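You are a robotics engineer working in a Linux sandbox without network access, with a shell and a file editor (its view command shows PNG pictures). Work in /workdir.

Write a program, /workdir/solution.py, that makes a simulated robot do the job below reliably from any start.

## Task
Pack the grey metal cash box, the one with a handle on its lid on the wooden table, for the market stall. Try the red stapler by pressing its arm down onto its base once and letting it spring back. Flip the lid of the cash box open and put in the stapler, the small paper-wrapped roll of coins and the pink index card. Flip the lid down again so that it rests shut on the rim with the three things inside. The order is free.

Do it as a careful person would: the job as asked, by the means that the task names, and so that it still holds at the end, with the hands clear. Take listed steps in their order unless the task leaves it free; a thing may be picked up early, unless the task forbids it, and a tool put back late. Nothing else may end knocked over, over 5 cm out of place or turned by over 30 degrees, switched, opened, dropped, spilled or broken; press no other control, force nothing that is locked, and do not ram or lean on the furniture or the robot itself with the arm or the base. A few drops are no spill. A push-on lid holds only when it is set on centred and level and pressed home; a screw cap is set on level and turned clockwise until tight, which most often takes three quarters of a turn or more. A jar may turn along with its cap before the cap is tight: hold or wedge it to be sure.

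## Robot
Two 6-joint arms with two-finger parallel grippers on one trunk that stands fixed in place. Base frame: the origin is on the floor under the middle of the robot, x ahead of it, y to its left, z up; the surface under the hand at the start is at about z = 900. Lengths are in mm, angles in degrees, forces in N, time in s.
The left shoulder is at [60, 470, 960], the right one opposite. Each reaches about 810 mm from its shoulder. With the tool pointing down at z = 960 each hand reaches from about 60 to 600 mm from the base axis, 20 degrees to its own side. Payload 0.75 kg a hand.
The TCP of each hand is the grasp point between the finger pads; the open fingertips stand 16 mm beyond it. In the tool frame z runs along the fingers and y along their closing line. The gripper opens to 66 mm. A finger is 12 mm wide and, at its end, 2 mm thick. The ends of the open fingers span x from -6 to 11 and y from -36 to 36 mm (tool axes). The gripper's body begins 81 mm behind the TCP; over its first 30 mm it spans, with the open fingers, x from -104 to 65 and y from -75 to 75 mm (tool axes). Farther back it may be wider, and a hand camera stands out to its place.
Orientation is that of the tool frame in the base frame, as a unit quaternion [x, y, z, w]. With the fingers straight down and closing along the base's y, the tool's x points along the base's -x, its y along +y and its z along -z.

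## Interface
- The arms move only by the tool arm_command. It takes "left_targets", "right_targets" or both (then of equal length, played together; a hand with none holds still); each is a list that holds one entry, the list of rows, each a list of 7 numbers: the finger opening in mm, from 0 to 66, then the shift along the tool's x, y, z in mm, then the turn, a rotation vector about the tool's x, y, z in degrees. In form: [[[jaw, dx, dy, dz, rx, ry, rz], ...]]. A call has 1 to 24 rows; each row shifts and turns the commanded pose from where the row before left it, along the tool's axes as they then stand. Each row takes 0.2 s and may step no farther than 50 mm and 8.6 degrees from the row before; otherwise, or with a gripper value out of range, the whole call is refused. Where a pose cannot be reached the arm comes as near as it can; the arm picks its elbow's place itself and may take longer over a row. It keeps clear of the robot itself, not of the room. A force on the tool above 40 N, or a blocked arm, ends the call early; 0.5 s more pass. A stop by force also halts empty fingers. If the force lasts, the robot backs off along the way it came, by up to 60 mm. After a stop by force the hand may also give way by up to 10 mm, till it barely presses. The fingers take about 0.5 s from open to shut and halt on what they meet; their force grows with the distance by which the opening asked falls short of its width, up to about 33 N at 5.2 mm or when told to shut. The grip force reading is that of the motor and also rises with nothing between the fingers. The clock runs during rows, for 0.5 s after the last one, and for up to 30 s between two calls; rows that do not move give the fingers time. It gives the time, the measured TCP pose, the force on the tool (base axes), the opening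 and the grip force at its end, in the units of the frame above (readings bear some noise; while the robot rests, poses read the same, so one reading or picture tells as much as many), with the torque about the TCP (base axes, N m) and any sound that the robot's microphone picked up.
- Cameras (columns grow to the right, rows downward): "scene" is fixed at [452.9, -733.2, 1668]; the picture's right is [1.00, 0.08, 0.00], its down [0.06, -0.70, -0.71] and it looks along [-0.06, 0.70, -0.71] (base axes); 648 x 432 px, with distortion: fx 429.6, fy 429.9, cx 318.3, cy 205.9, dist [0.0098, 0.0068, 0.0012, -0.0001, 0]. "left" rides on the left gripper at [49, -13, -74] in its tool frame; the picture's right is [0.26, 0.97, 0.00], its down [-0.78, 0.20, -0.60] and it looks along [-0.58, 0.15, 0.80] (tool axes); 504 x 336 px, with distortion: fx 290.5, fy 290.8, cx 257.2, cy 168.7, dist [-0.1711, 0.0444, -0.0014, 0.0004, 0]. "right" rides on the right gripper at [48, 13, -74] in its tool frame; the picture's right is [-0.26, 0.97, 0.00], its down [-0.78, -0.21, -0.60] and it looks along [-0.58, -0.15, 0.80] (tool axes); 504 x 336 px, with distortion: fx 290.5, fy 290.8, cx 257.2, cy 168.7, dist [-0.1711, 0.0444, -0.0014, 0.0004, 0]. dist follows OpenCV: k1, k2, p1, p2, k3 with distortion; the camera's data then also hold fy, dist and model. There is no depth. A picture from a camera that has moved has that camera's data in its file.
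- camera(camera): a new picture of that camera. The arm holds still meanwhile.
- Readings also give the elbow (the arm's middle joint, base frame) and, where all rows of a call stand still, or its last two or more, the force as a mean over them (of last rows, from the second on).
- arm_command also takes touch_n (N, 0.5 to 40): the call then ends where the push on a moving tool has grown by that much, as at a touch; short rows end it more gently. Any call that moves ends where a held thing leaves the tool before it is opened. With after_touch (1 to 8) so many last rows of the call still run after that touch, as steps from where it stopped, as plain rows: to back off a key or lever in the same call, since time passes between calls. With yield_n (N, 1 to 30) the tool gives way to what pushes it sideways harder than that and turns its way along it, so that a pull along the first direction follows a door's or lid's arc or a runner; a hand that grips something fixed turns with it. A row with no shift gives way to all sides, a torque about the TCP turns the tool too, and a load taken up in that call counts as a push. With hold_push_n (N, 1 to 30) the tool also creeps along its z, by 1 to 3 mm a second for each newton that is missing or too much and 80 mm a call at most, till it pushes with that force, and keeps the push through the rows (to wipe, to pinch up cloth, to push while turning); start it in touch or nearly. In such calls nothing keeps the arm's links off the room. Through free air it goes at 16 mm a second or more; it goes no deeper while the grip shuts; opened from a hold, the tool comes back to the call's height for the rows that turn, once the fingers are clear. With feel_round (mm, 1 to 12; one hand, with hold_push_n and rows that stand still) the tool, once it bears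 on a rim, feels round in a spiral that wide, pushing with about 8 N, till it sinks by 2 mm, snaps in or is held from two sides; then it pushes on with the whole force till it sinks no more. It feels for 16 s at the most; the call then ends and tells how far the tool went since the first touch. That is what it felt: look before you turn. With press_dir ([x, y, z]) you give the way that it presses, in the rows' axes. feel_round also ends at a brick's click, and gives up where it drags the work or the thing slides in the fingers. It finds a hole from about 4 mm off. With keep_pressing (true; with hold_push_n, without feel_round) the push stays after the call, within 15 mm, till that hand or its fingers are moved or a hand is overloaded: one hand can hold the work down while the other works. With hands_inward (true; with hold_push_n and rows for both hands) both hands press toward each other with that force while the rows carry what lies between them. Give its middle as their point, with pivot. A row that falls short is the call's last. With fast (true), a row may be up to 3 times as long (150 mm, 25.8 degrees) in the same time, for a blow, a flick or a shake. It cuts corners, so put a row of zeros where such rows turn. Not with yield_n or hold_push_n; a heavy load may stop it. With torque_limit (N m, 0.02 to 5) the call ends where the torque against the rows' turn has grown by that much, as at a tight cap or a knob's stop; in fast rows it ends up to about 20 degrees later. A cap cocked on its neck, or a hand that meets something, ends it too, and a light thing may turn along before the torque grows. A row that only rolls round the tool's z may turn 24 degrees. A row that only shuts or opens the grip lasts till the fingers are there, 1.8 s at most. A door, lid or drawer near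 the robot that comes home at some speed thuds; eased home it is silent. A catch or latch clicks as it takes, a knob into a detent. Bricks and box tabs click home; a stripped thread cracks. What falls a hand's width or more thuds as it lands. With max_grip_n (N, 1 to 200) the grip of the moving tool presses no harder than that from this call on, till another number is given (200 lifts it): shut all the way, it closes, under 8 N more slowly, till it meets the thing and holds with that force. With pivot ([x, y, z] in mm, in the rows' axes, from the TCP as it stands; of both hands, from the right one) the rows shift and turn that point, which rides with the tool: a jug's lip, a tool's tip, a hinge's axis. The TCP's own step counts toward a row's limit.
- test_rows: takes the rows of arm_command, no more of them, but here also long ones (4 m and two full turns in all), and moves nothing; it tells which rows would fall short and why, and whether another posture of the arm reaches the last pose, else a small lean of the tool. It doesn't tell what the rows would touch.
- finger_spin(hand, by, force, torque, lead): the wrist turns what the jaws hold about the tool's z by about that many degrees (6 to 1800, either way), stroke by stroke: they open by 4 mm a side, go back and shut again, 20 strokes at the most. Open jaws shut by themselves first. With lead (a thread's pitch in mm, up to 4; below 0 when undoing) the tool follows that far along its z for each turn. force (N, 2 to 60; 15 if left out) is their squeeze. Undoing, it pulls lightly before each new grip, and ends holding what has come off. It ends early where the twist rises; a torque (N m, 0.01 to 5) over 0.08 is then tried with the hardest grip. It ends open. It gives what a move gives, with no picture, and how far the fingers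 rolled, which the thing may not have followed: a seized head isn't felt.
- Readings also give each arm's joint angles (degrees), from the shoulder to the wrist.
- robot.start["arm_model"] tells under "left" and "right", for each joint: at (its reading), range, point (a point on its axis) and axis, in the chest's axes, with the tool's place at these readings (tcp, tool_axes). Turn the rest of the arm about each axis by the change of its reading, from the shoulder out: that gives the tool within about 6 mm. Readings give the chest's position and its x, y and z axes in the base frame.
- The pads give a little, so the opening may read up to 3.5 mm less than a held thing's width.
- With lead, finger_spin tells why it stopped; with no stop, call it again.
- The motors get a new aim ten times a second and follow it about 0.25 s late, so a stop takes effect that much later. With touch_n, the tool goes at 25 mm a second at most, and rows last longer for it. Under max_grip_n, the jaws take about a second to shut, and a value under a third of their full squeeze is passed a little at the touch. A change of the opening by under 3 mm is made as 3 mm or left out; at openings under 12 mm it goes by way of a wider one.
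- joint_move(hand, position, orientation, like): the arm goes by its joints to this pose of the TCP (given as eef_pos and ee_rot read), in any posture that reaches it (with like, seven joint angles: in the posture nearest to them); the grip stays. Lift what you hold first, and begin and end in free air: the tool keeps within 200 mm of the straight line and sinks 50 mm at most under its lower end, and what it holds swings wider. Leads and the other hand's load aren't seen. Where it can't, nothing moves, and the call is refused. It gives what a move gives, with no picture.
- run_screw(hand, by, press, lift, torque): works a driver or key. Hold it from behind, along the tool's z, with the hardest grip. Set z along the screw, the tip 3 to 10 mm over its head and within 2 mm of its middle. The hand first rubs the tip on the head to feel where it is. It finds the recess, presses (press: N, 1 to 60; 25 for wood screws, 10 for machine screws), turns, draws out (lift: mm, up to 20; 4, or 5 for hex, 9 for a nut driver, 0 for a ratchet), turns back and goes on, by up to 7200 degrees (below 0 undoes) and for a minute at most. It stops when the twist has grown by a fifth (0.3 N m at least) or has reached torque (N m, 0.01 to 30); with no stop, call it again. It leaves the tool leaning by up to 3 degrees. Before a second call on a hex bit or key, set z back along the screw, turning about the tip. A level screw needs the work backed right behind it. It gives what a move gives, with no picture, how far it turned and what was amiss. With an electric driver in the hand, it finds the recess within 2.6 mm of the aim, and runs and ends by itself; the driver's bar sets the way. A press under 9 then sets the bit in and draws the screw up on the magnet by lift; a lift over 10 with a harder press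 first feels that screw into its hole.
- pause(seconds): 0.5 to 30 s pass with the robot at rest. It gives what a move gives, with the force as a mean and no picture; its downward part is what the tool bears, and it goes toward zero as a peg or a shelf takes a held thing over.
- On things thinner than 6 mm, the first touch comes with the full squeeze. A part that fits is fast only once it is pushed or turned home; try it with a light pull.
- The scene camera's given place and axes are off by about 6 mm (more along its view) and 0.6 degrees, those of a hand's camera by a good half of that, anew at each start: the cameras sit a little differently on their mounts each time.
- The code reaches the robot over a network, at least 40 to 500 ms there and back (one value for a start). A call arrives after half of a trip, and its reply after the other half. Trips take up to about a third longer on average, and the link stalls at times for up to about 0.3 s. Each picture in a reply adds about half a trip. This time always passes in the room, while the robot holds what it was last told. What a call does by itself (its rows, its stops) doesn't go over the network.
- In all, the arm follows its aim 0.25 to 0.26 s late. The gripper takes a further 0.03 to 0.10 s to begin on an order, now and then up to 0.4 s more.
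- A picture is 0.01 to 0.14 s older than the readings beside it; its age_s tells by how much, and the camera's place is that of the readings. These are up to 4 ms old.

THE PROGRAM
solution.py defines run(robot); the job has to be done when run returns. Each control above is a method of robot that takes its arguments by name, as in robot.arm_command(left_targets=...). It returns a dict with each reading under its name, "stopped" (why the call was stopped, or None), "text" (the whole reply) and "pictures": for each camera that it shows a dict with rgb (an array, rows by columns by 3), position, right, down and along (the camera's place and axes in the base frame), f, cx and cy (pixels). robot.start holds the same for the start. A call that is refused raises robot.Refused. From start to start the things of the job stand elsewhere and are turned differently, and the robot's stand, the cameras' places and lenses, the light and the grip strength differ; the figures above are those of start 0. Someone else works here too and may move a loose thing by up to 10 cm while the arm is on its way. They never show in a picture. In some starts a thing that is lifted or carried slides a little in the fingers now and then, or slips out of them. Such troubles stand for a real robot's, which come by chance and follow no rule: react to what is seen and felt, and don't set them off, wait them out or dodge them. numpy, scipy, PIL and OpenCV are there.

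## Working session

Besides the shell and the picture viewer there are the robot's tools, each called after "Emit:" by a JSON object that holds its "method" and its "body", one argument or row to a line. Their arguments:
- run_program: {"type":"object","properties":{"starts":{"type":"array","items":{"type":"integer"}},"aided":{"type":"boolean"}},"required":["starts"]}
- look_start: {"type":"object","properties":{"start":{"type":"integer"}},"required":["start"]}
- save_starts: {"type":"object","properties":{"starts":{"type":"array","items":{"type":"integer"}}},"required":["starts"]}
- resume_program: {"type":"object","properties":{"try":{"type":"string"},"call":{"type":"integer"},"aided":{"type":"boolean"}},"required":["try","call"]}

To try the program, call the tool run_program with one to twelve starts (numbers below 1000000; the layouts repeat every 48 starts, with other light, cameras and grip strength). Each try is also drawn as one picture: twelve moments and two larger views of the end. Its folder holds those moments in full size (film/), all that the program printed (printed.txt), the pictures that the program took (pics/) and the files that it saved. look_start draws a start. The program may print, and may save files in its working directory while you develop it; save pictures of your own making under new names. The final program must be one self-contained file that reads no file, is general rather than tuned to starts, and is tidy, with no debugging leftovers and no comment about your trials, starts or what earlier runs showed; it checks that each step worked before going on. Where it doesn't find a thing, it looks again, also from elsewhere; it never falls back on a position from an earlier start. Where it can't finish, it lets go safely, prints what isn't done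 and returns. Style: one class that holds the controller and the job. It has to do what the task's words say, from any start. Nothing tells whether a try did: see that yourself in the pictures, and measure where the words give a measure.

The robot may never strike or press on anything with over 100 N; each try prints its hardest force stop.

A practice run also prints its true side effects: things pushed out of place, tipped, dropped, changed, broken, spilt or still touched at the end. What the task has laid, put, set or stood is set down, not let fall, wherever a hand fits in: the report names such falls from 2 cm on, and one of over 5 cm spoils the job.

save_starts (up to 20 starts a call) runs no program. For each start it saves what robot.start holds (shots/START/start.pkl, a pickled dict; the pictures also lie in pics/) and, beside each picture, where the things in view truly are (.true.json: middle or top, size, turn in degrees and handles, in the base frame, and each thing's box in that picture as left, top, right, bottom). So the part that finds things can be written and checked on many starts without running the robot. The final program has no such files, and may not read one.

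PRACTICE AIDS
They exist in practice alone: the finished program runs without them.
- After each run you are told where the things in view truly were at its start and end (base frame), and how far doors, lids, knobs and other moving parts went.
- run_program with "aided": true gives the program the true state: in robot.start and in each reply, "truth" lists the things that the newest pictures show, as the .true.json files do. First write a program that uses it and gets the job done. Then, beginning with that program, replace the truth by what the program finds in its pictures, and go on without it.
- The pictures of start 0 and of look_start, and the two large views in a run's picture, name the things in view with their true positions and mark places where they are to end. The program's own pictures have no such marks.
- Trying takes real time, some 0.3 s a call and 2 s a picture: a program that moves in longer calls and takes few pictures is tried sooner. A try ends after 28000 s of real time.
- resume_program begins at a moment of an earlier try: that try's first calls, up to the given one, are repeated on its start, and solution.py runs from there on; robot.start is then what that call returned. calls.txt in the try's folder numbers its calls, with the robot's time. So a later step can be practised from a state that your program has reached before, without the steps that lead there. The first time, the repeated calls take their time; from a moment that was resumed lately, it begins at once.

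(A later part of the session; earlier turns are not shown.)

```bash
cd /workdir && cat parts/f_motion.py parts/g_room.py
```

```text
    # ---------------------------------------------------------------- moving
    # Goals are true joint angles. The commands add the joints' estimated errors, their
    # friction and sag, and a bias that is learned from where the arm comes to rest.

    def note(self, reply):
        self.heard += str(reply.get("heard", ""))
        for arm in self.arms.values():
            arm.measured = shift(*reply[arm.name + "_eef_pos"])
            arm.measured[:3, :3] = Rotation.from_quat(reply[arm.name + "_ee_rot"]).as_matrix()
            arm.read = self.joints_for(arm, arm.measured)
            arm.width = reply[arm.name + "_grip_width"]

    def true_joints(self, arm):
        return arm.read + self.joint_errors(arm, self.weight_torques(arm, arm.read), self.state)

    def tool(self, arm):
        return self.tool_at(arm, self.true_joints(arm))

    def anchor(self, arm):
        """Make the commanded pose, which all rows start from, a known one."""
        arm.command = arm.measured
        self.note(self.robot.joint_move(hand=arm.name, position=arm.command[:3, 3].tolist(),
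                                        orientation=Rotation.from_matrix(arm.command[:3, :3]).as_quat().tolist()))
        arm.goal = self.true_joints(arm)

    def send(self, arm, poses, fast=False):
        """Command tool poses, in rows of an allowed length."""
        rows = []
        for pose in poses:
            step = step_between(arm.command, pose)
            length = max(np.linalg.norm(step[:3]) / 49.9, np.linalg.norm(step[3:]) / 8.3) / (3 if fast else 1)
            for left in range(int(length) + 1, 0, -1):
                step = step_between(arm.command, pose) / left
                rows.append([float(arm.jaw)] + step.tolist())
                arm.command = arm.command @ motion(step)
        for first in range(0, len(rows), 24):
            reply = self.robot.arm_command(**{arm.name + "_targets": [rows[first:first + 24]]}, fast=fast)
            self.note(reply)
            if reply["stopped"]:
                arm.command, arm.goal = arm.measured, self.true_joints(arm)
                if "measured" not in reply["stopped"]:
                    self.anchor(arm)
                raise Setback(reply["stopped"])

    def drive(self, arm, path, free=True):
        """Go through joint positions. In touch with something (not free), the misses teach nothing."""
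        reference = self.true_joints(arm) if free else arm.goal
        commands = []
        for joints in path:
            moving = abs(joints - reference) > DEAD_BAND
            arm.heading = np.where(moving, np.sign(joints - reference), arm.heading)
            reference = np.where(moving | ((joints - reference) * arm.heading > 0), joints, reference)
            torques = self.weight_torques(arm, joints)
            lag = (SAG * torques - (FRICTION + LOAD_FRICTION * abs(torques)) * arm.heading
                   + np.where(arm.heading > 0, *arm.bias))
            commands.append(self.tool_at(arm, joints - self.joint_errors(arm, torques, self.state) - lag))
        self.send(arm, commands)
        arm.goal = path[-1]
        if free:
            miss = np.clip(self.true_joints(arm) - arm.goal, -0.9, 0.9)
            arm.bias += np.where(miss * arm.heading < 0, 0.8, 0.4) * miss * [arm.heading > 0, arm.heading < 0]

    @staticmethod
    def eased(count):
        """Shares of a move's way, with short last steps."""
        return np.r_[np.arange(1, count), count - 0.5, count - 0.2, count] / count

    def glide(self, arm, poses, pace=20.0, free=True):
        """Go through one or more tool poses on straight lines, by about pace mm a row."""
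        poses, last, way = np.reshape(poses, (-1, 4, 4)), self.tool_at(arm, arm.goal), []
        for number, pose in enumerate(poses, 1):
            step = step_between(last, pose)
            count = int(max(np.linalg.norm(step[:3]) / pace, np.linalg.norm(step[3:]) / 5)) + 1
            shares = self.eased(count) if number == len(poses) else np.arange(1, count + 1) / count
            way.extend(last @ motion(shares[:, None] * step))
            last = pose
        path = self.joints_for(arm, np.array(way))
        if ((path < JOINT_LOW - JOINT_RESERVE) | (path > JOINT_HIGH + JOINT_RESERVE)).any():
            raise Setback("the way is out of reach")
        self.drive(arm, path, free)

    def settle(self, arm, tolerance=1.5):
        """Correct what is left between the goal and where the tool rests."""
        for _ in range(3):
            if np.linalg.norm((self.tool(arm) - self.tool_at(arm, arm.goal))[:3, 3]) < tolerance:
                return
            self.drive(arm, [arm.goal] * 2)

    def sink(self, arm, most, lag=5.0):
        """Lower the tool in short steps until something holds it up by a lag. Tells whether something does."""
        for _ in range(int(most / 3)):
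            before = self.tool(arm)[Z, 3]
            goal = shift(z=-3) @ self.tool_at(arm, arm.goal)
            self.glide(arm, goal, free=False)
            height = self.tool(arm)[Z, 3]
            if height - goal[Z, 3] > lag and before - height < 1.5:
                return True
        return False

    def set_jaw(self, arm, opening):
        if opening != arm.jaw:
            arm.jaw = opening
            self.send(arm, [arm.command] * 2)

    def grip(self, arm, name, widths):
        self.set_jaw(arm, 0)
        if not widths[0] <= arm.width <= widths[1]:
            raise Setback(f"the fingers missed the {name}")

    def back_off(self, arm):
        """Draw the tool back along its fingers, or straight up where the arm cannot do that."""
        tool = self.tool(arm)
        if self.attempt(partial(self.glide, arm, tool @ shift(z=-40), free=False)):
            self.glide(arm, shift(z=40) @ tool, free=False)

    def travel(self, arm, target):
        """Go to joint angles through free air, by a detour where the straight way is not clear."""
        start = self.true_joints(arm)
        jaw = max(arm.jaw, arm.width)
        shares = np.linspace(0, 1, 13)[:, None]

        def gaps(paths):
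            return self.gaps(arm, paths, jaw, self.blocks(self.lid), load=self.load_balls(arm))

        ends = gaps(np.array([start, target]))
        wanted = np.minimum(ends[0] + 120 * shares[:, 0], ends[1] + 120 * (1 - shares[:, 0])).clip(None, 15) - 3

        def bent(shares, *bulge):
            bulge = np.stack(bulge, -1)[..., None, :]
            return (start + shares * (target - start) + bulge[..., :6] * np.sin(np.pi * shares)
                    + bulge[..., 6:] * np.sin(2 * np.pi * shares))

        def recipe(*bulge):
            paths = bent(shares, *bulge)
            inside = np.minimum(paths - JOINT_LOW, JOINT_HIGH - paths) + JOINT_RESERVE
            return [inside / 2, (gaps(paths) - wanted) / 3], np.square(bulge).sum(0) / 1000

        bulge = np.zeros(12)
        if (gaps(bent(shares, *bulge)) < wanted).any():
            bulge = self.best([self.optimise(recipe, [(-45, 45)] * 6 + [(-20, 20)] * 6, 300)], "no clear way").values
        tools = self.tool_at(arm, bent(shares, *bulge))
        steps = np.array([step_between(*pair) for pair in zip(tools, tools[1:])])
        rows = np.maximum(np.linalg.norm(steps[:, :3], axis=1) / 36, np.linalg.norm(steps[:, 3:], axis=1) / 7)
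        rows = np.r_[0, np.cumsum(rows + 1e-6)]
        marks = np.interp(self.eased(int(rows[-1]) + 1) * rows[-1], rows, shares[:, 0])
        self.drive(arm, bent(marks[:, None], *bulge))

    def take_turn(self, arm):
        """Park the other arm, so that this one has the table to itself."""
        for other in self.arms.values():
            if other is not arm and abs(other.read - other.home).max() > 8:
                self.travel(other, other.home)

    # -------------------------------------------------------------- planning
    # A recipe turns a batch of trial values into slacks and a dislike. A slack under 0
    # rules a trial out; from 1 on it is comfortable.

    def blocks(self, lid, without=()):
        """Boxes that the arms keep clear of: name, pose and half sizes."""
        near, far = (self.edge, self.edge) if self.edge else (280, 400)
        fixed = [("table", (near, 1400), (-1200, 1200), (400, TABLE)),
                 ("stand", (-500, 195), (-700, 700), (400, 835)),
                 ("tray", (near + 190, 1400), (self.tray_side, 1200), (400, TABLE + 28)),
                 ("machine feet", (near + 345, 1400), (-1200, 1200), (400, TABLE + 28)),
                 ("scales", (near + 20, 1400), (-1200, -440), (400, TABLE + 22)),
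                 ("machines", (near + 400, 1400), (-1200, 1200), (400, 1800)),
                 ("shelves", (near + 150, 1400), (self.left_end, 1200), (400, 2000))]
        fixed += [("arm base", (0, 120), (y - 60, y + 60), (400, 1010)) for y in (470, -470)]
        if not self.edge:
            fixed.append(("unseen", (near, 1400), (-1200, 1200), (400, TABLE + 150)))
        blocks = [(name, shift(*np.mean(spans, 1)), np.ptp(spans, axis=1) / 2) for name, *spans in fixed]
        for name, thing in self.things.items():
            if thing.found and name not in without:
                pose = self.pose_of(name)
                blocks += [(name, pose @ shift(*middle), half) for middle, half in thing.blocks]
                if name == BOX:
                    blocks.append(("floor", pose, (119, 78, BOX_FLOOR)))
                    pose = pose @ hinged(lid)
                    blocks += [("lid", pose @ shift(*middle), half) for middle, half in LID_BLOCKS]
        return [block for block in blocks if block[0] not in without]

    def load_balls(self, arm):
        """The balls of what the arm carries, in the tool's frame."""
        if arm.load is None:
            return np.zeros((0, 4))
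        balls = self.things[arm.load].balls
        return np.c_[apply(arm.grip, balls[:, :3]), balls[:, 3]]

    @staticmethod
    def distances(points, pose, half):
        """How far points lie outside a box (below 0: inside)."""
        local = abs(apply(inverse(pose).astype(np.float32), points)) - np.float32(half)
        x, y, z = local[..., X], local[..., Y], local[..., Z]
        outside = np.sqrt(np.maximum(x, 0) ** 2 + np.maximum(y, 0) ** 2 + np.maximum(z, 0) ** 2)
        return outside + np.minimum(np.maximum(np.maximum(x, y), z), 0)

    def gaps(self, arm, joints, jaw, blocks, touch=None, load=np.zeros((0, 4))):
        """The least room around the arm, beyond a margin that grows away from the fingertips.

        touch tells, by a block's name, up to how many mm from their tips the fingers may touch it.
        """
        balls = self.hand_balls(jaw)
        centres, radii = self.arm_balls(arm, joints, np.vstack([balls, load]))
        depths = np.r_[TIP - balls[:, Z], np.full(len(radii) - len(balls), 300)]
        depths[len(balls):len(balls) + len(load)] = 30
        radii = radii + np.interp(depths, [0, 110, 300], [1, 5, 12])
        centres, least = centres.astype(np.float32), np.inf
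        self.swept.append((centres, radii))
        for name, pose, half in blocks:
            first = np.searchsorted(np.maximum.accumulate(depths), (touch or {}).get(name, 0))
            room = self.distances(centres[..., first:, :], pose, half) - np.float32(radii[first:])
            least = np.minimum(least, room.min(-1))
        return least

    def slacks(self, arm, poses, jaw, blocks, touch=None):
        """Slacks of a run of tool poses: joint ranges, joint jumps and room."""
        joints = self.joints_for(arm, poses)
        inside = np.minimum(joints - JOINT_LOW, JOINT_HIGH - joints) / 14
        jumps = (70 - abs(np.diff(joints, axis=-2))) / 25
        room = self.gaps(arm, joints, jaw, blocks, touch) / 10
        return [inside.min(-2), jumps.min((-2, -1), initial=1), room.min(-1)]

    def thing_slack(self, name, poses, blocks):
        """Slack of the room around a thing that is moved through poses, apart from what it lies on."""
        balls = self.things[name].balls
        centres = apply(poses, balls[:, :3]).astype(np.float32)
        self.swept.append((centres, balls[:, 3]))
        rooms = [(self.distances(centres, pose, half) - balls[:, 3]).min((-2, -1))
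                 for block, pose, half in blocks if block not in ("table", "floor", "stand", CARD)]
        return np.min(rooms, 0, initial=12) / 12

    def optimise(self, recipe, bounds, count=500):
        """Breed the best values within bounds. The plan also holds the balls that its motions sweep."""
        low, high = np.array(bounds, float).T
        values = self.random.uniform(low, high, (3 * count, len(low)))
        for spread in (0.3, 0.2, 0.14, 0.1, 0.07, 0.05, 0.035, 0.025, 0.015, 0):
            self.swept = []
            slacks, dislike = recipe(*values.T)
            slacks = np.hstack([np.reshape(slack, (len(values), -1)) for slack in slacks])
            costs = (np.clip(1 - slacks, 0, 1) ** 2 + 10 * np.maximum(-slacks, 0) + 3 * (slacks < 0)).sum(1) + dislike
            order = np.argsort(costs)[:count // 20]
            plan = SimpleNamespace(values=values[order[0]], cost=costs[order[0]], slack=slacks[order[0]].min())
            values = np.repeat(values[order], 20, axis=0)
            noise = self.random.normal(size=values.shape) * (self.random.random(values.shape) < 0.5)
            noise[::20] = 0
            values = np.clip(values + spread * (high - low) * noise, low, high)
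        self.swept = []
        recipe(*plan.values[:, None])
        plan.swept = np.vstack([np.c_[centres.reshape(-1, 3), np.resize(radii, centres.size // 3)]
                                for centres, radii in self.swept])
        return plan

    def plans(self, recipe, bounds, arms=None):
        """The best plan of each arm for a recipe that takes the arm first."""
        plans = []
        for arm in arms or self.arms.values():
            plans.append(self.optimise(partial(recipe, arm), bounds))
            plans[-1].arm = arm
        return plans

    @staticmethod
    def best(plans, complaint):
        plans = [plan for plan in plans if plan.slack >= 0]
        if not plans:
            raise Setback(complaint)
        return min(plans, key=lambda plan: plan.cost)
```

```bash
cd /workdir && cat parts/h_look.py parts/i_things.py parts/j_card.py
```

```text
    # --------------------------------------------------------------- looking

    def picture(self, name):
        return self.make_view(name, self.robot.camera(camera=name)["pictures"][name])

    def in_sight(self, view, cameras, points):
        """Which points a camera would show, neither behind an arm nor behind the things."""
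        seen = apply(inverse(cameras), points)
        pixels = self.pixels(view, seen).reshape(-1, len(points), 2)
        shown = (self.sample(view.hidden, pixels, 1) < 0.1).reshape(seen.shape[:-1])
        for name, pose, half in self.blocks(self.lid):
            outside = self.distances(points, pose, half) > 10
            if name == BOX or name == "lid" or name in self.things and outside.all():
                eyes = apply(inverse(pose), cameras[..., None, :3, 3])
                rays = apply(inverse(pose), points) - eyes + 1e-6
                hits = np.stack([(-np.array(half) - eyes) / rays, (half - eyes) / rays])
                enter, leave = hits.min(0).max(-1), hits.max(0).min(-1)
                shown &= (enter > leave) | (enter > 0.97) | (leave < 0)
        return shown

    def plan_look(self, arm, points, distance, near=None, azimuths=(-180, 180), tilts=(0, 45)):
        """Joints for a picture of points, from about a distance and if possible close to given joints."""
        near = self.true_joints(arm) if near is None else near
        middle, blocks = points.mean(0), self.blocks(self.lid)
        mount = arm.sight.mount @ motion(self.state[self.slots[arm.name, "mount"]])

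        def cameras(azimuth, tilt, roll, away, nod):
            return shift(*middle) @ aimed(azimuth, tilt, roll) @ shift(z=-away) @ turn(X, nod)

        def recipe(*values):
            tools = cameras(*values) @ inverse(mount)
            missed = 1 - self.in_sight(arm.sight, cameras(*values), points).mean(-1)
            detour = np.square((self.joints_for(arm, tools) - near) / [40, 40, 40, 70, 70, 120]).sum(-1)
            return (self.slacks(arm, tools[:, None], OPEN, blocks),
                    8 * missed + 0.3 * detour + 3 * np.log(values[3] / distance) ** 2)

        bounds = [azimuths, tilts, (-270, 270), (0.7 * distance, 2.2 * distance), (-22, 8)]
        plan = self.optimise(recipe, bounds, 300)
        plan.arm, plan.joints = arm, self.joints_for(arm, cameras(*plan.values) @ inverse(mount))
        return plan

    def look(self, *plans):
        """Carry out the best of some planned looks."""
        plan = self.best(plans, "there is no place to look from")
        self.take_turn(plan.arm)
        self.set_jaw(plan.arm, OPEN)
        self.travel(plan.arm, plan.joints)
        return self.picture(plan.arm.name)

    def observe(self, view, wanted=None):
        """Bring the estimate up to date with a picture. Tells whether the wanted thing shows in it."""
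        for key, slots in self.slots.items():
            drift = 1.0 if key in self.things else 0.04 if key[1] == "offset" else 0
            self.covariance[slots, slots] += (3 * drift if key == wanted else drift) ** 2
        names = [name for name, thing in self.things.items() if thing.found and name != wanted and not thing.packed]
        box = self.place_of(BOX)
        shown = wanted is not None and self.track(wanted, view, True)
        for name in names:
            if name != STAMP and self.in_sight(view, self.camera_pose(view), self.spots(name)).mean() > 0.3:
                self.track(name, view)
        self.refine([view], self.thing_samples)
        self.follow_box(box)
        return shown

    def follow_box(self, expected):
        """Where someone else has moved the box, that is its place from then on."""
        jump = self.place_of(BOX) - expected
        if np.hypot(*jump[:2]) > 28:
            self.box_home = self.box_home + jump

    def inspect(self, arm=None):
        """Look at the box from above: whether its lid is open, and which things lie in it."""
        floor = np.array([(x, y, 30) for x in np.linspace(-100, 100, 9) for y in np.linspace(-55, 55, 5)])
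        points = np.vstack([apply(self.pose_of(BOX), floor), self.spots(BOX)])
        lid, self.lid = self.lid, LID_OPEN
        try:
            view = self.look(*(self.plan_look(each, points, 340, tilts=(0, 30))
                               for each in ([arm] if arm else self.arms.values())))
            shown = self.in_sight(view, self.camera_pose(view), points[:len(floor)])
        finally:
            self.lid = lid
        pixels = self.pixels(view, apply(inverse(self.camera_pose(view)), points[:len(floor)]))
        self.lid = LID_OPEN * (self.sample(view.maps["dark"], pixels[None])[0][shown].mean() > 0.25)
        if not self.observe(view, BOX):
            self.find(self.arms[view.name], BOX)
        return view

    def find(self, arm, name, near=None):
        """Have a close look at a thing before handling it, and search for it if it is gone."""
        if self.things[name].found:
            for distance in (340, 420) if name == BOX else (190, 330):
                if self.observe(self.look(self.plan_look(arm, self.spots(name), distance, near)), name):
                    return
        self.rediscover(name)
        raise Setback(f"the {name} was not where it had been")

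    def check_unmoved(self, name, planned):
        if abs(self.place_of(name) - planned).max() > 15:
            raise Setback(f"the {name} has been moved")

    def approach(self, arm, name, poses):
        """Go to the first of the poses that a function gives, and see from there that the thing is still in place."""
        planned = self.place_of(name)
        self.take_turn(arm)
        self.travel(arm, self.joints_for(arm, poses()[0]))
        self.settle(arm)
        view = self.picture(arm.name)
        shown = self.observe(view, None if name == BOX else name)
        self.check_unmoved(name, planned)
        if not shown and name != BOX:
            raise Setback(f"the {name} does not show where it was")
        return poses()

    def prepare(self, arm, name, poses):
        """Look at a thing and approach it. Gives the poses for where it is seen to be."""
        planned = self.place_of(name)
        self.find(arm, name, self.joints_for(arm, poses()[0]))
        self.check_unmoved(name, planned)
        return self.approach(arm, name, poses)

    def scan(self):
        """Pictures of the whole front of the table, from somewhat different places each time."""
        for hand, middles in (("left", (310, 90)), ("right", (-420, -230, -40))):
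            for middle in middles:
                points = np.array([(x, middle + y, TABLE + 20) for x in np.linspace(290, 690 - abs(middle) / 3, 6)
                                   for y in np.linspace(-170, 170, 6)])
                yield self.look(self.plan_look(self.arms[hand], points + self.random.normal(0, 10, 3), 380, tilts=(0, 35)))

    def rediscover(self, name):
        self.things[name].found = self.things[name].packed = False
        views, expected = [], self.place_of(name)
        for view in self.scan():
            self.observe(view)
            views.append(view)
        self.discover(name, views + [self.picture("scene")])
        if not self.things[name].found:
            raise Setback(f"the {name} is nowhere to be seen")
        for view in views:
            self.track(name, view)
        if name == BOX:
            self.find_front(views)
            self.follow_box(expected)

    def edge_rises(self, view, xs, ys):
        """How plainly the table's wood begins at each x. From in front, the board's lower edge is what shows."""
        eye = self.camera_pose(view)[:3, 3]
        xs = np.arange(xs[0] - 3, xs[-1] + 20.5)
        pixels = self.level_pixels(view, xs - BOARD * np.maximum(xs - eye[X], 0) / (eye[Z] - TABLE + BOARD), ys, TABLE)
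        light, clear = self.sample(view.maps["light"], pixels), self.sample(view.hidden, pixels, 1) < 0.1
        colour = np.max([self.sample(view.maps[name], pixels) for name in ("pink", "red", "orange", "grey")], 0)
        wood = clear & (abs(light) < 0.3) & (colour < 0.4)
        usable = [clear[i] & wood[i + 6:i + 24].all(0) for i in range(len(xs) - 23)]
        return np.array([max(np.percentile((light[i + 6] - light[i])[columns], 40), 0) if columns.sum() > 12 else 0
                         for i, columns in enumerate(usable)])

    def measure_edge(self, views, xs, ys):
        """Find the table's front edge within a range, where the pictures agree on it."""
        rises = sum(np.tanh(self.edge_rises(view, xs, ys)) for view in views)
        peak = np.convolve(rises, np.ones(7), "same").argmax()
        if rises[peak] < 0.1:
            raise Setback("the table's edge does not show")
        self.edge = np.average(xs, weights=rises ** 2 * (abs(xs - xs[peak]) < 7))

    def measure_tray(self, views):
        """Find how far to the left of the box the bare table goes, up to the next machine's tray."""
        nearest = apply(self.pose_of(BOX), self.things[BOX].parts[0])[:, Y].max() + 25
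        xs, ys = self.edge + np.arange(215.0, 330, 5), nearest + np.arange(0.0, 120, 2)
        bare = np.zeros(len(ys), bool)
        for view in views:
            pixels = self.level_pixels(view, xs, ys, TABLE)
            bare |= (self.sample(np.maximum(view.maps["cool"], view.hidden), pixels, 1) < 0.3).mean(0) > 0.7
        self.tray_side = ys[bare].max(initial=nearest)

    def lock_contrast(self, view):
        """The long side of the box that faces a camera (+1 or -1), and how its middle stands out, if it shows."""
        box, camera = self.pose_of(BOX), self.camera_pose(view)
        eye = (inverse(box) @ camera)[:3, 3]
        side = np.sign(eye[Y])
        points = apply(box, np.array([(middle + x, side * 84, 28 + z) for middle in (-26, 0, 26)
                                      for x in (-6, -3, 3, 6) for z in (-4, 0, 4)]))
        sharpness = view.focal[0] * (abs(eye[Y]) - 84) / np.square(eye - [0, side * 84, 28]).sum()
        if sharpness < 0.25 or not self.in_sight(view, camera, points).all():
            return side, None
        colours = np.log(self.sample(view.rgb, self.pixels(view, apply(inverse(camera), points))[None])[0] + 6)
        left, middle, right = np.median(colours.reshape(3, -1, 3), axis=1)
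        return side, min(np.linalg.norm(middle - left), np.linalg.norm(middle - right))

    def find_front(self, views):
        """Turn the box's frame so that its y points to the side with the lock."""
        for _ in range(4):
            votes = [side * np.clip(contrast / 0.14 - 1, -1, 1)
                     for side, contrast in map(self.lock_contrast, views) if contrast is not None]
            if abs(sum(votes)) > 0.55:
                self.state[self.slots[BOX][2]] += 180 * (sum(votes) < 0)
                return
            yaw = self.place_of(BOX)[2]
            wall = np.array([(x, 86, z) for x in (-60, -30, 0, 30, 60) for z in (20, 50)])
            views = views + [self.look(*(
                self.plan_look(arm, apply(self.pose_of(BOX), wall * [1, side, 1]), 280, None,
                               (yaw - 90 * side - 35, yaw - 90 * side + 35), (35, 65))
                for arm in self.arms.values() for side in (1, -1)))]
            self.observe(views[-1], BOX)
        raise Setback("the front of the cash box cannot be told from its back")

    def survey(self):
        """Find the things and the table's edge, and the errors of the arms and cameras along with them."""
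        views = [self.picture("scene"), *self.scan()]
        for arm in self.arms.values():
            self.fit_fingers(arm, views)
        for name in (CARD, STAPLER, COINS, BOX):
            self.discover(name, views)
            for view in views if self.things[name].found else []:
                self.track(name, view)
        self.refine(views, self.thing_samples)
        if self.things[CARD].found:
            self.left_end = self.place_of(CARD)[Y] + 70
        self.measure_edge(views, np.arange(230.0, 450), np.arange(-450, self.left_end - 20, 4.0))
        self.discover(STAMP, views)
        for view in views if self.things[STAMP].found else []:
            self.track(STAMP, view)
        if not self.things[BOX].found:
            raise Setback("the cash box is nowhere to be seen")
        self.measure_tray(views)
        self.find_front(views)
        self.box_home = self.place_of(BOX)

    # ------------------------------------------------------ stapler and coins

    def press_poses(self, *leaning):
        """Tool poses well over the stapler's nose, just over it, and with its arm down."""
        return self.pose_of(STAPLER) @ shift([52, 52, 54], 0, [115, 62, 38]) @ downward(*columns(*leaning)) @ tips()

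    def plan_press(self):
        blocks = self.blocks(self.lid, [STAPLER])

        def recipe(arm, pitch, roll, flip):
            slacks = self.slacks(arm, self.press_poses(pitch, roll, flip), 14, blocks)
            return slacks, (pitch / 30) ** 2 + (roll / 25) ** 2

        return self.plans(recipe, [(-28, 28), (-24, 24), (0, 1)])

    @staticmethod
    def grasp(name, along, pitch, roll, flip):
        """The tool's pose in the frame of the stapler or the coin roll."""
        height, depth = (43, 21) if name == STAPLER else (12.5, 8 - abs(roll) / 6)
        return shift(along, 0, height) @ downward(pitch, roll, flip) @ tips(-depth)

    @staticmethod
    def awkwardness(along, pitch, roll, _):
        return (along / 20) ** 2 + (pitch / 55) ** 2 + (roll / 35) ** 2

    def handling_slacks(self, arm, name, pose, grasp, blocks, taking):
        """Slacks of taking a thing up from a pose, or of setting it down there."""
        tool = pose @ grasp
        poses = stacked(shift(z=LIFT) @ tool, shift(z=LIFT / 2) @ tool, tool, tool @ shift(z=-25), tool @ shift(z=-BACK_OFF))
        jaw = GRIPS[name].taking if taking else GRIPS[name].leaving
        slacks = self.slacks(arm, poses, jaw, blocks, touch=dict.fromkeys(("table", "floor", CARD), 22))
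        return slacks if taking else slacks + [self.thing_slack(name, stacked(pose, shift(z=LIFT) @ pose), blocks)]

    def in_box(self, x, y, yaw):
        return self.pose_of(BOX) @ shift(x, y, BOX_FLOOR) @ turn(Z, yaw)

    def plan_packing(self, name, take=True, put=True, lid=LID_OPEN, arms=None, grasp=None):
        """Plans to take the stapler or the coin roll and to put it into the box, toward a corner."""
        blocks = self.blocks(lid, [name])

        def recipe(arm, x, y, yaw, *values):
            slacks, grasps = [], self.grasp(name, *values)
            if take:
                slacks += self.handling_slacks(arm, name, self.pose_of(name), grasps, blocks, True)
            if put:
                slacks += self.handling_slacks(arm, name, self.in_box(x, y, yaw), grasps, blocks, False)
            return slacks, self.awkwardness(*values) + (2 - abs(x) / 100 - abs(y) / 60) * 0.4 * put

        bounds = GRIPS[name].bounds if grasp is None else list(zip(grasp, grasp))
        return self.plans(recipe, [(-95, 95), (-55, 55), (-200, 200)] + bounds, arms)

    def plan_staging(self, name, avoid=None, arms=None, grasp=None):
        """Plans to set a thing down elsewhere: clear of some points, and where it can be packed from."""
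        packing = self.best(self.plan_packing(name, take=False), f"the {name} cannot be put into the box")
        packing_grasp = self.grasp(name, *packing.values[3:])
        blocks, later = self.blocks(self.lid, [name]), self.blocks(LID_OPEN, [name])
        card = [block for block in blocks if block[0] == CARD]
        balls = self.things[name].balls

        def recipe(arm, x, y, yaw, *values):
            spot, grasps = lying(x, y, yaw), self.grasp(name, *values)
            slacks = self.handling_slacks(arm, name, spot, grasps, blocks, False)
            slacks += self.handling_slacks(packing.arm, name, spot, packing_grasp, later, True)
            if grasp is None:
                slacks += self.handling_slacks(arm, name, self.pose_of(name), grasps, blocks, True)
            centres = apply(spot, balls[:, :3])
            rooms = [centres[..., X] - self.edge + 10, self.left_end - 30 - centres[..., Y],
                     self.distances(centres, self.pose_of(BOX), (130, 110, 80))]
            rooms += [self.distances(centres * [1, 1, 0] + [0, 0, TABLE], *block[1:]) for block in card]
            slacks += [(room - balls[:, 3]).min(-1) / 15 for room in rooms]
            if avoid is not None:
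                middle, half = self.things[name].blocks[0]
                slacks.append((self.distances(avoid[0], spot @ shift(*middle), half) - avoid[1]).min(-1) / 15 - 0.5)
            return slacks, self.awkwardness(*values)

        bounds = GRIPS[name].bounds if grasp is None else list(zip(grasp, grasp))
        return self.plans(recipe, [(self.edge + 25, self.edge + 260), (-420, self.left_end), (-200, 200)] + bounds, arms)

    # ------------------------------------------------------------------- card
    # The card is slid part way over the table's edge, pinched there by its faces, and laid
    # into the box with its far edge first.

    def drag_poses(self, y, *leaning):
        """Poses of the tool and of the card, from over where it lies to over the table's edge."""
        x, start, yaw = self.place_of(CARD)
        y, *leaning = columns(y, *leaning)
        shares, heights = np.r_[0, np.linspace(0, 1, 6), 1], np.r_[60, np.ones(6), 60]
        x, y = x + shares * (self.edge + CARD_INSIDE - x), start + shares * (y - start)
        return lying(x + 12, y, 0, heights) @ aimed(*leaning) @ tips(), lying(x, y, yaw)

    def pinch_poses(self, card, out, aside, azimuth, dip, flip):
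        """Tool poses on the way to the card and away with it, and the tool's pose in the held card's frame."""
        point = shift(self.edge - out, card[..., Y, 3] + aside, TABLE + 0.5)
        pinch = shift(z=10) @ point @ sidelong(azimuth, dip, flip) @ tips()
        poses = stacked(pinch @ shift(z=-BACK_OFF), pinch @ shift(z=-25), pinch, shift(z=LIFT + 20) @ pinch)
        return poses, inverse(card) @ point @ sidelong(azimuth, 0, flip) @ tips()

    def pinch_slacks(self, arm, card, values, blocks):
        poses, grasp = self.pinch_poses(card, *values)
        point = apply(grasp @ inverse(tips()), np.zeros((1, 3)))[..., 0, :]
        inset = np.minimum(63.5 - abs(point[..., X]), 38 - abs(point[..., Y]))
        fingers = self.hand_balls(GRIPS[CARD].taking)
        centres = apply(inverse(card) @ poses[..., 2, :, :], fingers[:, :3])
        room = (self.distances(centres, np.eye(4), (63.5, 38, 1)) - fingers[:, 3]).min(-1)
        lever = np.cross(grasp[..., :3, Z], point)[..., Z]
        slacks = self.slacks(arm, poses, GRIPS[CARD].taking, blocks) + [(inset - 8) / 7, room / 6]
        return slacks, (lever / 50) ** 2, grasp

    def laying_poses(self, grasp, x, y, yaw, dip):
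        """Poses of the card, on its far edge in the box, and of the tool: over it, there and backed off."""
        azimuth = bearing(grasp[..., Y, Z], grasp[..., X, Z])
        far = 63.5 * abs(grasp[..., X, Z]) + 38 * abs(grasp[..., Y, Z])
        edge = turn(Z, azimuth) @ shift(far)
        card = self.in_box(x, y, yaw) @ edge @ turn(Y, dip) @ inverse(edge)
        tool = card @ grasp
        return card, stacked(shift(z=LIFT) @ tool, tool, tool @ shift(z=-BACK_OFF))

    def laying_slacks(self, arm, grasp, values, blocks):
        card, poses = self.laying_poses(grasp, *values)
        slacks = self.slacks(arm, poses, GRIPS[CARD].leaving, blocks)
        slacks.append(self.thing_slack(CARD, stacked(self.in_box(*values[:3]), card, shift(z=LIFT) @ card), blocks) + 0.25)
        height = card[..., Z, 3] - TABLE - BOX_FLOOR
        return slacks + [(45 - height) / 15]

    def plan_laying(self, arm):
        blocks = self.blocks(self.lid, [CARD])
        return self.plans(lambda arm, *values: (self.laying_slacks(arm, inverse(arm.grip), values, blocks), 0),
                          LAYING, [arm])

    def plan_pinch(self, without=(), arms=None):
        """Plans to pinch the card where it lies and to lay it into the box."""
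        blocks = self.blocks(LID_OPEN, [CARD, *without])

        def recipe(arm, *values):
            slacks, dislike, grasp = self.pinch_slacks(arm, self.pose_of(CARD), values[:5], blocks)
            return slacks + self.laying_slacks(arm, grasp, values[5:], blocks), dislike

        return self.plans(recipe, PINCH + LAYING, arms)

    def plan_drag(self, without=()):
        """Plans to slide the card to a place from which one of the arms can pack it."""
        blocks, (_, start, yaw) = self.blocks(LID_OPEN, [CARD, *without]), self.place_of(CARD)

        def way_slack(y):
            return self.thing_slack(CARD, self.drag_poses(y, 0, 0, 0)[1][..., 2:, :, :], blocks)

        def onward(arm, y, *values):
            card = lying(self.edge + CARD_INSIDE, y, yaw)
            slacks, dislike, grasp = self.pinch_slacks(arm, card, values[:5], blocks)
            slacks += self.laying_slacks(arm, grasp, values[5:], blocks) + [way_slack(y)]
            return slacks, dislike + abs(y - start) / 300

        def recipe(arm, azimuth, tilt, roll):
            poses = self.drag_poses(pinch.values[0], azimuth, tilt, roll)[0]
            return self.slacks(arm, poses, 0, blocks, touch={"table": 30}), (tilt / 25) ** 2

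        pinch = self.best(self.plans(onward, [(start - 330, start)] + PINCH + LAYING), "the card cannot be packed")
        plans = self.plans(recipe, [(-180, 180), (0, 30), (-200, 200)])
        for plan in plans:
            plan.values, plan.pinch = np.r_[pinch.values[0], plan.values], pinch
            plan.cost += pinch.cost
        return plans
```

```bash
cd /workdir && cat parts/k_lid.py parts/l_job.py tools/devlog.py tools/build.py tools/plib.py tools/fake.py tools/vis.py
```

```text
    # ------------------------------------------------------------ box and lid
    # The lid's catch may hold more than the box weighs, so the lid is flicked up by its lip,
    # against the box's inertia. A box whose lip is out of reach is turned for the time being.

    def clear_of_tray(self, x, y, yaw):
        """The pose of the box at a place, moved aside as far as sliding it there takes."""
        extent = 125 * abs(np.sin(np.radians(yaw))) + 84 * abs(np.cos(np.radians(yaw)))
        return lying(x, np.minimum(y, self.tray_side - extent - CIRCLE - 3), yaw)

    def box_way(self, goal, shares):
        change = goal - self.place_of(BOX)
        change[2] = wrapped(change[2])
        return self.clear_of_tray(*(self.place_of(BOX) + shares[:, None] * change).T)

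    @staticmethod
    def handle_poses(boxes, backs, along, pitch, flip):
        """Tool poses at the handle, for poses of the box and distances of the fingertips from the lid."""
        along, pitch, flip = columns(along, pitch, flip)
        height = LID_TOP + 5 * abs(np.sin(np.radians(pitch)))
        return boxes @ shift(along, 0, height) @ downward(pitch, 0, flip) @ tips(np.array(backs))

    def plan_slide(self, goal, without):
        boxes = self.box_way(goal, np.array([0, 0, 0.25, 0.5, 0.75, 1, 1]))
        blocks = self.blocks(0, [BOX, *without])

        def recipe(arm, along, pitch, flip):
            poses = self.handle_poses(boxes, [30, 0, 0, 0, 0, 0, 30], along, pitch, flip)
            room = self.thing_slack(BOX, boxes[2:], [block for block in blocks if block[0] in self.things])
            slacks = self.slacks(arm, poses, 30, blocks) + [np.full(len(along), room)]
            return slacks, (along / 30) ** 2 + (pitch / 80) ** 2

        return self.plans(recipe, [(-18, 18), (-62, 62), (0, 1)])

    def slide_box(self, goal):
        """Bring the shut box to a place by its handle. The pinch can turn it only while it slides, so it circles."""
        plan = self.clear_way(partial(self.plan_slide, goal), "the cash box cannot be turned")
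        arm = plan.arm
        poses = self.prepare(arm, BOX, lambda: self.handle_poses(self.pose_of(BOX), [28, 0], *plan.values))
        self.set_jaw(arm, 30)
        self.glide(arm, shift(z=12) @ poses[1])
        self.settle(arm, 1.0)
        self.sink(arm, 21, 3)
        self.grip(arm, "handle", (5, 12))
        grasp = inverse(self.pose_of(BOX)) @ self.tool(arm)
        spin = wrapped(goal[2] - self.place_of(BOX)[2])
        count = int(abs(spin) / 1.4) + 4
        rows = np.arange(1, count + 9)
        radius = CIRCLE * np.clip(np.minimum(rows, rows[-1] - rows) / 3, 0, 1) * (abs(spin) > 3)
        angle = np.radians(60 * rows) * np.sign(spin)
        circles = shift(radius * np.cos(angle), radius * np.sin(angle), 3)
        way = circles @ self.box_way(goal, np.minimum(rows / count, 1)) @ grasp
        try:
            self.drive(arm, self.joints_for(arm, way), False)
            self.glide(arm, shift(*(way[-1] - self.tool(arm))[:2, 3]) @ way[-1], free=False)
        finally:
            self.believe(BOX, place_in(self.tool(arm) @ inverse(grasp)), 12)
        self.set_jaw(arm, 30)
        self.back_off(arm)
        self.find(arm, BOX)

    @staticmethod
    def rim_poses(box, marks, along, azimuth, dip, high_azimuth, high_dip, flip):
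        """Tool poses with the lower fingertip at marks: a lid angle, a radius and a height over the lid's rim."""
        along, azimuth, dip, high_azimuth, high_dip, flip = columns(along, azimuth, dip, high_azimuth, high_dip, flip)
        angle, radius, height = np.transpose(marks)
        share = np.clip((angle - 10) / 60, 0, 1)
        point = hinged(angle) @ shift(along, HINGE_Y + radius, HINGE_Z + height) @ turn(X, -angle)
        leaning = sidelong(azimuth + share * (high_azimuth - azimuth) - 90, dip + share * (high_dip - dip), flip)
        return box @ point @ leaning @ tips(0, (2 * np.round(flip) - 1) * OPEN / 2)

    def lid_slacks(self, arm, box, poses, angles, without):
        """Slacks of tool poses at the box, with its lid at as many angles. The fingers may touch both."""
        slacks = self.slacks(arm, poses, OPEN, self.blocks(0, [BOX, *without]), touch={"table": 40, "tray": 12})
        balls = self.hand_balls(OPEN)
        balls = balls[TIP - balls[:, Z] > 60]
        for part, middle, half in ((box, 27, (125, 84, 27)), (box @ hinged(angles), 67, (125, 87, 15))):
            room = self.distances(apply(inverse(part) @ poses, balls[:, :3]), shift(z=middle), half) - balls[:, 3]
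            slacks.append((room.min((-2, -1)) - 3) / 10)
        return slacks

    def flick_poses(self, box, azimuth, *values):
        poses = self.rim_poses(box, FLICK_MARKS, np.where(azimuth < 0, 21, -21), azimuth, *values)
        return np.concatenate([poses, poses[..., -1:, :, :] @ shift(z=-BACK_OFF)], -3)

    def plan_flick(self, without, turning=False):
        """Plans to open the lid. Their first value is the turn of the box that they ask for."""
        angles = np.r_[np.array(FLICK_MARKS)[:, 0].clip(0, 90), LID_OPEN]

        def recipe(arm, spin, azimuth, dip, high_azimuth, *values):
            box = self.turned_box(spin[:, None]) if turning else self.pose_of(BOX)
            poses = self.flick_poses(box, azimuth, dip, high_azimuth, *values)
            dislike = (azimuth / 35) ** 2 + ((dip - 15) / 20) ** 2 + (high_azimuth / 90) ** 2 + (spin / 70) ** 2
            return self.lid_slacks(arm, box, poses, angles, without), dislike

        return self.plans(recipe, [(-85 * turning, 85 * turning), (-42, 42), (15, 22), (-55, 55), (5, 35), (0, 1)])

    def turned_box(self, spin):
        x, y, yaw = self.place_of(BOX)
        return self.clear_of_tray(x - np.clip(x - self.edge - 170, 0, 30), y, yaw + spin)

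    def face_box(self):
        """Turn the box where its lip cannot well be reached as it stands."""
        costs = [plan.cost for plan in self.plan_flick(self.loose()) if plan.slack >= 0]
        if min(costs, default=np.inf) > 3:
            plan = self.best(self.plan_flick(self.loose(), True), "the lid is out of reach")
            if plan.cost < min(costs, default=np.inf) - 1.5:
                self.slide_box(place_in(self.turned_box(plan.values[0])))

    def gap_shows(self, view):
        """Whether the dark inside shows over the front wall, as it does under a raised lid."""
        lights = []
        for heights in ((62, 68, 74), (34, 40, 46)):
            points = np.array([(x, 82, z) for x in np.arange(-100, 101, 8) for z in heights if abs(x) > 18])
            pixels = self.pixels(view, apply(inverse(self.camera_pose(view)) @ self.pose_of(BOX), points))[None]
            clear = self.sample(view.hidden, pixels, 1) < 0.1
            lights.append(np.median(self.sample(view.maps["light"], pixels)[clear]) if clear.sum() > 5 else np.nan)
        return lights[0] < lights[1] - 0.3

    def flick(self, arm, rest, strength):
        """One quick stroke up and back to a resting pose. Its first row takes up the shoulder's friction."""
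        axes = self.pose_of(BOX)[:3, :3]
        offset = axes.T @ (rest - self.tool_at(arm, arm.goal))[:3, 3]
        marks = [(0, 0, 15), (0, -4, 15 + strength), offset, offset]
        self.send(arm, [shift(*axes @ mark) @ arm.command for mark in marks], fast=True)
        arm.goal = self.true_joints(arm)
        if np.linalg.norm((arm.command - arm.measured)[:3, 3]) > 45:
            self.anchor(arm)
        self.believe(BOX, place_in(self.pose_of(BOX) @ shift(y=-6)), 4)

    def open_lid(self):
        self.face_box()
        for name in self.loose():
            if not any(plan.slack >= 0 for plan in self.plan_packing(name, put=False)):
                self.set_aside(name)
        plan = self.clear_way(self.plan_flick, "the lid is out of reach")
        arm = plan.arm

        def poses():
            return self.flick_poses(self.pose_of(BOX), *plan.values[1:])

        self.prepare(arm, BOX, poses)
        self.glide(arm, poses()[1])
        self.settle(arm)
        self.glide(arm, poses()[2], 4, False)
        self.heard = ""
        self.flick(arm, poses()[4], self.flick_strength)
        if not self.gap_shows(self.picture(arm.name)):
            self.flick_strength = 120 if "click" in self.heard else 149
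            self.glide(arm, self.rim_poses(self.pose_of(BOX), [(0, 166, 2)], 21, *plan.values[1:]), 8, False)
            raise Setback("the lid did not come up")
        self.lid = LID_OPEN
        self.glide(arm, poses()[5:-1], 14, False)
        self.glide(arm, poses()[-1], free=False)
        self.inspect(arm)
        if not self.lid:
            raise Setback("the lid did not stay open")

    def pull_poses(self, along, azimuth, dip, top_azimuth, top_dip, flip):
        """Tool poses that pinch the open lid's front wall, pull it over and lower it on the lower finger."""
        box, angles = self.pose_of(BOX), PULL_ANGLES
        wide, azimuths, dips, flips = columns(along, top_azimuth, top_dip, flip)
        point = hinged(angles) @ shift(wide, HINGE_Y + 168, HINGE_Z + 13) @ turn(X, 0.65 * (angles - LID_OPEN) - angles)
        pulls = box @ point @ sidelong(azimuths - 90, dips, flips) @ tips(np.array([BACK_OFF, 0, 0, 0]))
        lowering = self.rim_poses(box, LOWERING_MARKS, along, azimuth, dip, top_azimuth, 12, flip)
        return np.concatenate([pulls, lowering], -3)

    def plan_pull(self):
        angles = np.r_[PULL_ANGLES, np.array(LOWERING_MARKS)[:, 0]]

        def recipe(arm, along, azimuth, dip, top_azimuth, top_dip, flip):
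            poses = self.pull_poses(along, azimuth, dip, top_azimuth, top_dip, flip)
            dislike = np.square([azimuth / 70, top_azimuth / 60, (top_dip - 15) / 40, (abs(along) - 70) / 30]).sum(0)
            return self.lid_slacks(arm, self.pose_of(BOX), poses, angles, PACKED), dislike

        return self.plans(recipe, [(-95, 95), (-50, 50), (18, 30), (-50, 50), (-5, 30), (0, 1)])

    def shut_lid(self):
        plan = self.best(self.plan_pull(), "the open lid is out of reach")
        arm = plan.arm
        poses = self.prepare(arm, BOX, partial(self.pull_poses, *plan.values))
        self.set_jaw(arm, 44)
        self.glide(arm, poses[1] @ shift(z=-25))
        self.settle(arm)
        self.glide(arm, poses[1], 8)
        self.grip(arm, "lid", (2, 10))
        self.lid, self.heard = 0.0, ""
        self.glide(arm, poses[2:4], 12, False)
        arm.jaw = OPEN
        self.glide(arm, poses[4], 5, False)
        self.glide(arm, poses[5:-3], 14)
        self.glide(arm, poses[-3], 6)
        self.glide(arm, poses[-2], 4, False)
        self.glide(arm, poses[-1], free=False)
        self.latched = "click" in self.heard
        self.inspect(arm)
        if self.lid:
            raise Setback("the lid is still open")

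    def press_home(self):
        """Press the lid down where its catch was not heard to take."""
        def poses(x, *leaning):
            return self.pose_of(BOX) @ shift(*columns(x), 50, [LID_TOP + 30, LID_TOP]) @ aimed(*columns(*leaning)) @ tips()

        def recipe(arm, x, azimuth, tilt, roll):
            return self.slacks(arm, poses(x, azimuth, tilt, roll), 0, self.blocks(0), touch={"lid": 30}), (tilt / 45) ** 2

        plan = self.best(self.plans(recipe, [(-90, 90), (-180, 180), (0, 55), (-200, 200)]), "the lid is out of reach")
        over, on = self.prepare(plan.arm, BOX, partial(poses, *plan.values))
        self.set_jaw(plan.arm, 0)
        self.glide(plan.arm, shift(z=10) @ on)
        self.sink(plan.arm, 36, 14)
        self.latched = (self.tool(plan.arm) - on)[Z, 3] < 6
        self.glide(plan.arm, over, free=False)
        if not self.latched:
            raise Setback("the lid does not rest on the rim")

    def box_is_home(self):
        x, y, yaw = self.place_of(BOX) - self.box_home
        return np.hypot(x, y) < 18 and abs(wrapped(yaw)) < 10

    # -------------------------------------------------------------------- job

    def steps_left(self):
        """What is still to do, in order: a description and the method that does it."""
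        steps = [] if self.pressed else [("try the stapler", self.try_stapler)]
        waiting = [name for name in PACKED if not self.things[name].packed]
        steps += [(f"put the {name} in", partial(self.pack, name)) for name in waiting]
        if self.lid:
            steps.append(("shut the lid", self.shut_lid))
        elif not self.latched:
            steps.append(("press the lid home", self.press_home))
        if not self.box_is_home():
            steps.append(("put the cash box back in its place", partial(self.slide_box, self.box_home)))
        return steps

    def pack(self, name):
        if not self.lid:
            self.open_lid()
        if name == CARD:
            self.pack_card()
        else:
            self.pack_thing(name)

    def recover(self):
        """Get the hands empty and clear after a setback, and see how the box stands."""
        for arm in self.arms.values():
            if arm.load and self.holds(arm):
                self.set_down(arm)
            if arm.load:
                self.let_go(arm)
            if abs(arm.read - arm.home).max() > 8:
                self.set_jaw(arm, max(arm.jaw, min(arm.width + 16, OPEN)))
                self.back_off(arm)
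        if self.things[BOX].found and self.edge:
            self.inspect()

    def attempt(self, action):
        """Tells what went wrong with an action, if anything."""
        try:
            action()
        except (Setback, self.robot.Refused) as setback:
            return str(setback)
        return None

    def park(self):
        for arm in self.arms.values():
            self.travel(arm, arm.home)

    def work(self):
        for arm in self.arms.values():
            self.anchor(arm)
        if all(self.attempt(self.survey) for _ in range(3)):
            self.attempt(self.park)
            print("Nothing is done: the cash box or the table's edge was not found.")
            return
        tries = Counter()
        while steps := [step for step in self.steps_left() if tries[step[0]] < MOST_TRIES]:
            description, action = steps[0]
            tries[description] += 1
            if reason := self.attempt(action):
                print(f"Could not yet {description}: {reason}.")
                self.attempt(self.recover)
        if self.attempt(self.park):
            self.attempt(self.recover)
        for description, _ in self.steps_left():
            print(f"Not done: {description}.")


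def run(robot):
    CashBoxPacker(robot).work()
import pickle, faulthandler, traceback, time
np.set_printoptions(precision=1, suppress=True, linewidth=200)
class Tap:
    def __init__(s, robot): s.robot=robot; s.start=robot.start; s.Refused=robot.Refused; s.log=[('start',{},robot.start)]; s.last=robot.start; s.truth={t['name']:t for t in robot.start.get('truth',[])}
    def __getattr__(s, name):
        def call(**k):
            r=getattr(s.robot,name)(**k); s.log.append((name,k,r))
            if name!='camera': s.last=r
            s.truth.update({t['name']:t for t in r.get('truth',[])})
            return r
        return call
def dev(robot, job, seconds=2400):
    faulthandler.dump_traceback_later(seconds, exit=True); tap=Tap(robot)
    try: job(tap)
    except Exception: print(traceback.format_exc()[-900:])
    finally: pickle.dump(tap.log,open('log.pkl','wb')); faulthandler.cancel_dump_traceback_later()
TN={BOX:'cash box',STAPLER:'stapler',COINS:'coin roll',CARD:'index card',STAMP:'rubber stamp'}
def trace(p, robot, names=('glide','sink','set_jaw','travel','approach','find')):
    """log every motion with the truth, to trace.txt"""
    out=open('trace.txt','w'); depth=[0]
    def tr(n):
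        t=robot.truth.get(TN[n]); return None if t is None else np.array([*t['centre'],t['yaw'],t.get('tilt',0)])
    def wrap(name):
        f=getattr(p,name)
        def g(arm,*a,**k):
            depth[0]+=1
            try: return f(arm,*a,**k)
            finally:
                depth[0]-=1; r=robot.last; T=robot.truth
                if name in('approach','find'):
                    n=a[0]; t=tr(n); e=None if t is None else p.place_of(n)-[t[0],t[1],t[3]+180]
                    if e is not None: e[2]=wrapped(e[2],p.things[n].period if n!=BOX else 360)
                    print(len(robot.log)-1,name,n,'err',e,file=out,flush=True)
                else:
                    s=' '.join('%s%s'%(n[:3],tr(n).astype(int).tolist()) for n in p.watch if tr(n) is not None).replace(', ',',')
                    print(len(robot.log)-1,' '*depth[0]+name,arm.name[0],'p',p.tool(arm)[:3,3],'e',(p.tool(arm)-p.tool_at(arm,arm.goal))[:3,3],'F',np.round(r[arm.name+'_ft_force']).astype(int),'el%d'%arm.read[2],'w',arm.width,'lid',T.get('cash box lid',{}).get('now'),'arm',T.get('stapler arm',{}).get('now'),s,r.get('heard',''),(r.get('stopped') or '')[:60],file=out,flush=True)
        setattr(p,name,g)
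    p.watch=[BOX]; p.out=out
    for n in names: wrap(n)
    ag=p.agreement
    def agree(view,name):
        a=ag(view,name); print('  agreement',name,'%.2f'%a,file=out,flush=True); return a
    p.agreement=agree
def save(p, robot, name='state'):
    keep={k:v for k,v in vars(p).items() if k not in('robot','out') and not callable(v)}
    pickle.dump((keep,robot.truth),open('%s_%d.pkl'%(name,len(robot.log)-1),'wb')); print('saved at call',len(robot.log)-1)
def restore(robot, path):
    p=CashBoxPacker.__new__(CashBoxPacker); keep,truth=pickle.load(open(path,'rb')); vars(p).update(keep); p.robot=robot
    robot.truth={**truth,**robot.truth}; p.note(robot.start); return p
def true_place(robot,n):
    t=robot.truth[TN[n]]; return np.array([*t['centre'][:2],t['yaw']+180])
import sys,glob
main=''.join(open(f).read() for f in sorted(glob.glob('/workdir/parts/*.py')))
if len(sys.argv)>1: main+='\n'+open('/workdir/tools/devlog.py').read()+''.join(open(f).read() for f in sys.argv[1:])
open('/workdir/solution.py','w').write(main); compile(main,'s','exec'); print(main.count('\n'),'lines')
from vis import *
def packer(s):
    p=CashBoxPacker(SimpleNamespace(start=start(s))); T=truth(s)
    for n in p.things: p.believe(n,tp(T,n))
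    p.edge=edge_of(s); p.left_end=p.place_of(CARD)[1]+70
    p.tray_side=p.spots(BOX)[:,1].max()+12
    return p
def show(plans):
    try: plans=plans()
    except Setback as e: return '%-9s'%'  xxx'
    return ' '.join('%4.1f'%q.cost if q.slack>=0 else '  - ' for q in plans)
# kinematic stand-in for the robot (no physics; pictures are the start's)
import sys; sys.path[:0]=['/workdir/tools']
from truth import *
from scipy.spatial.transform import Rotation as R_
class Fake:
    class Refused(Exception): pass
    def __init__(s,n):
        s.start=start(n); s.r={k:v for k,v in s.start.items() if k!='pictures'}; s.r['stopped']=None; s.pose={h:(np.array(s.r[h+'_eef_pos'],float),R_.from_quat(s.r[h+'_ee_rot'])) for h in('left','right')}
    def reply(s):
        for h,(p,R) in s.pose.items(): s.r[h+'_eef_pos']=p.tolist(); s.r[h+'_ee_rot']=R.as_quat().tolist()
        return dict(s.r)
    def joint_move(s,hand,position,orientation): s.pose[hand]=(np.array(position),R_.from_quat(orientation)); return s.reply()
    def arm_command(s,**k):
        for h in s.pose:
            for w in k.get(h+'_targets',[[]])[0]:
                assert np.linalg.norm(w[1:4])<=50 and np.linalg.norm(w[4:])<=8.6 and 0<=w[0]<=66,w
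                p,R=s.pose[h]; s.pose[h]=(p+R.apply(w[1:4]),R*R_.from_rotvec(w[4:],degrees=True)); s.r[h+'_grip_width']=w[0]; s.r['time']+=.2
        s.r['time']+=.8; return s.reply()
    def camera(s,camera):
        pic=dict(s.start['pictures'][camera])
        if camera!='scene':
            p0,R0=np.array(s.start[camera+'_eef_pos']),R_.from_quat(s.start[camera+'_ee_rot']); p,R=s.pose[camera]; D=R*R0.inv()
            pic['position']=p+D.apply(pic['position']-p0)
            for a in('right','down','along'): pic[a]=D.apply(pic[a])
        return {'pictures':{camera:pic}}
if __name__=='__main__':
    import os; os.chdir('/tmp'); exec(open('/workdir/solution.py').read()); run(Fake(int(sys.argv[1])))
import sys,pickle,time,glob; sys.path[:0]=['/workdir/tools']
from truth import *
from mm import mm
exec(''.join(open(f).read() for f in sorted(glob.glob('/workdir/parts/*.py'))))
np.set_printoptions(precision=1,suppress=True,linewidth=220)
NAMES={BOX:'cash box',STAPLER:'stapler',COINS:'coin roll',CARD:'index card',STAMP:'rubber stamp'}
def tp(T,n): t=T[NAMES[n]]; return np.array([*t['centre'][:2],t['yaw']+180.])
def err(p,T,n,per=180): d=p-tp(T,n); d[2]=wrapped(d[2],per); return d
def draw(v,view,mask=False):
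    im=view.rgb[...,::-1].copy()
    if mask: im[...,0]+=60*view.hidden
    im=im.clip(0,255).astype(np.uint8)
    for o,c,pts,px,n in v.thing_samples(view)+(v.finger_samples(view) if view.name!='scene' and view.jaw>60 else []):
        for u in px: cv2.circle(im,tuple(np.round(u*16).astype(int).tolist()),12,(0,255,0),-1,cv2.LINE_AA,4)
    for n in(COINS,STAMP):
        if v.things[n].found:
            for u in v.pixels(view,apply(inverse(v.camera_pose(view))@v.pose_of(n),v.things[n].parts[0])): cv2.circle(im,tuple(np.round(u*16).astype(int).tolist()),12,(255,255,0),-1,cv2.LINE_AA,4)
    return im
def load(run):
    log=pickle.load(open(f'/workdir/runs/{run}/log.pkl','rb')); p=CashBoxPacker(SimpleNamespace(start=log[0][2])); views=[]
    for name,k,r in log[1:]:
        if name=='camera': views.append(p.make_view(k['camera'],r['pictures'][k['camera']]))
        else: p.note(r)
    return p,views
S13=[0,7,39,12,36,38,25,18,44,22,17,35]
def edge_of(s): T=truth(s); return T['rubber stamp']['centre'][0]-60
def fmt(e): return '%5.1f %5.1f %5.1f'%tuple(e)
```

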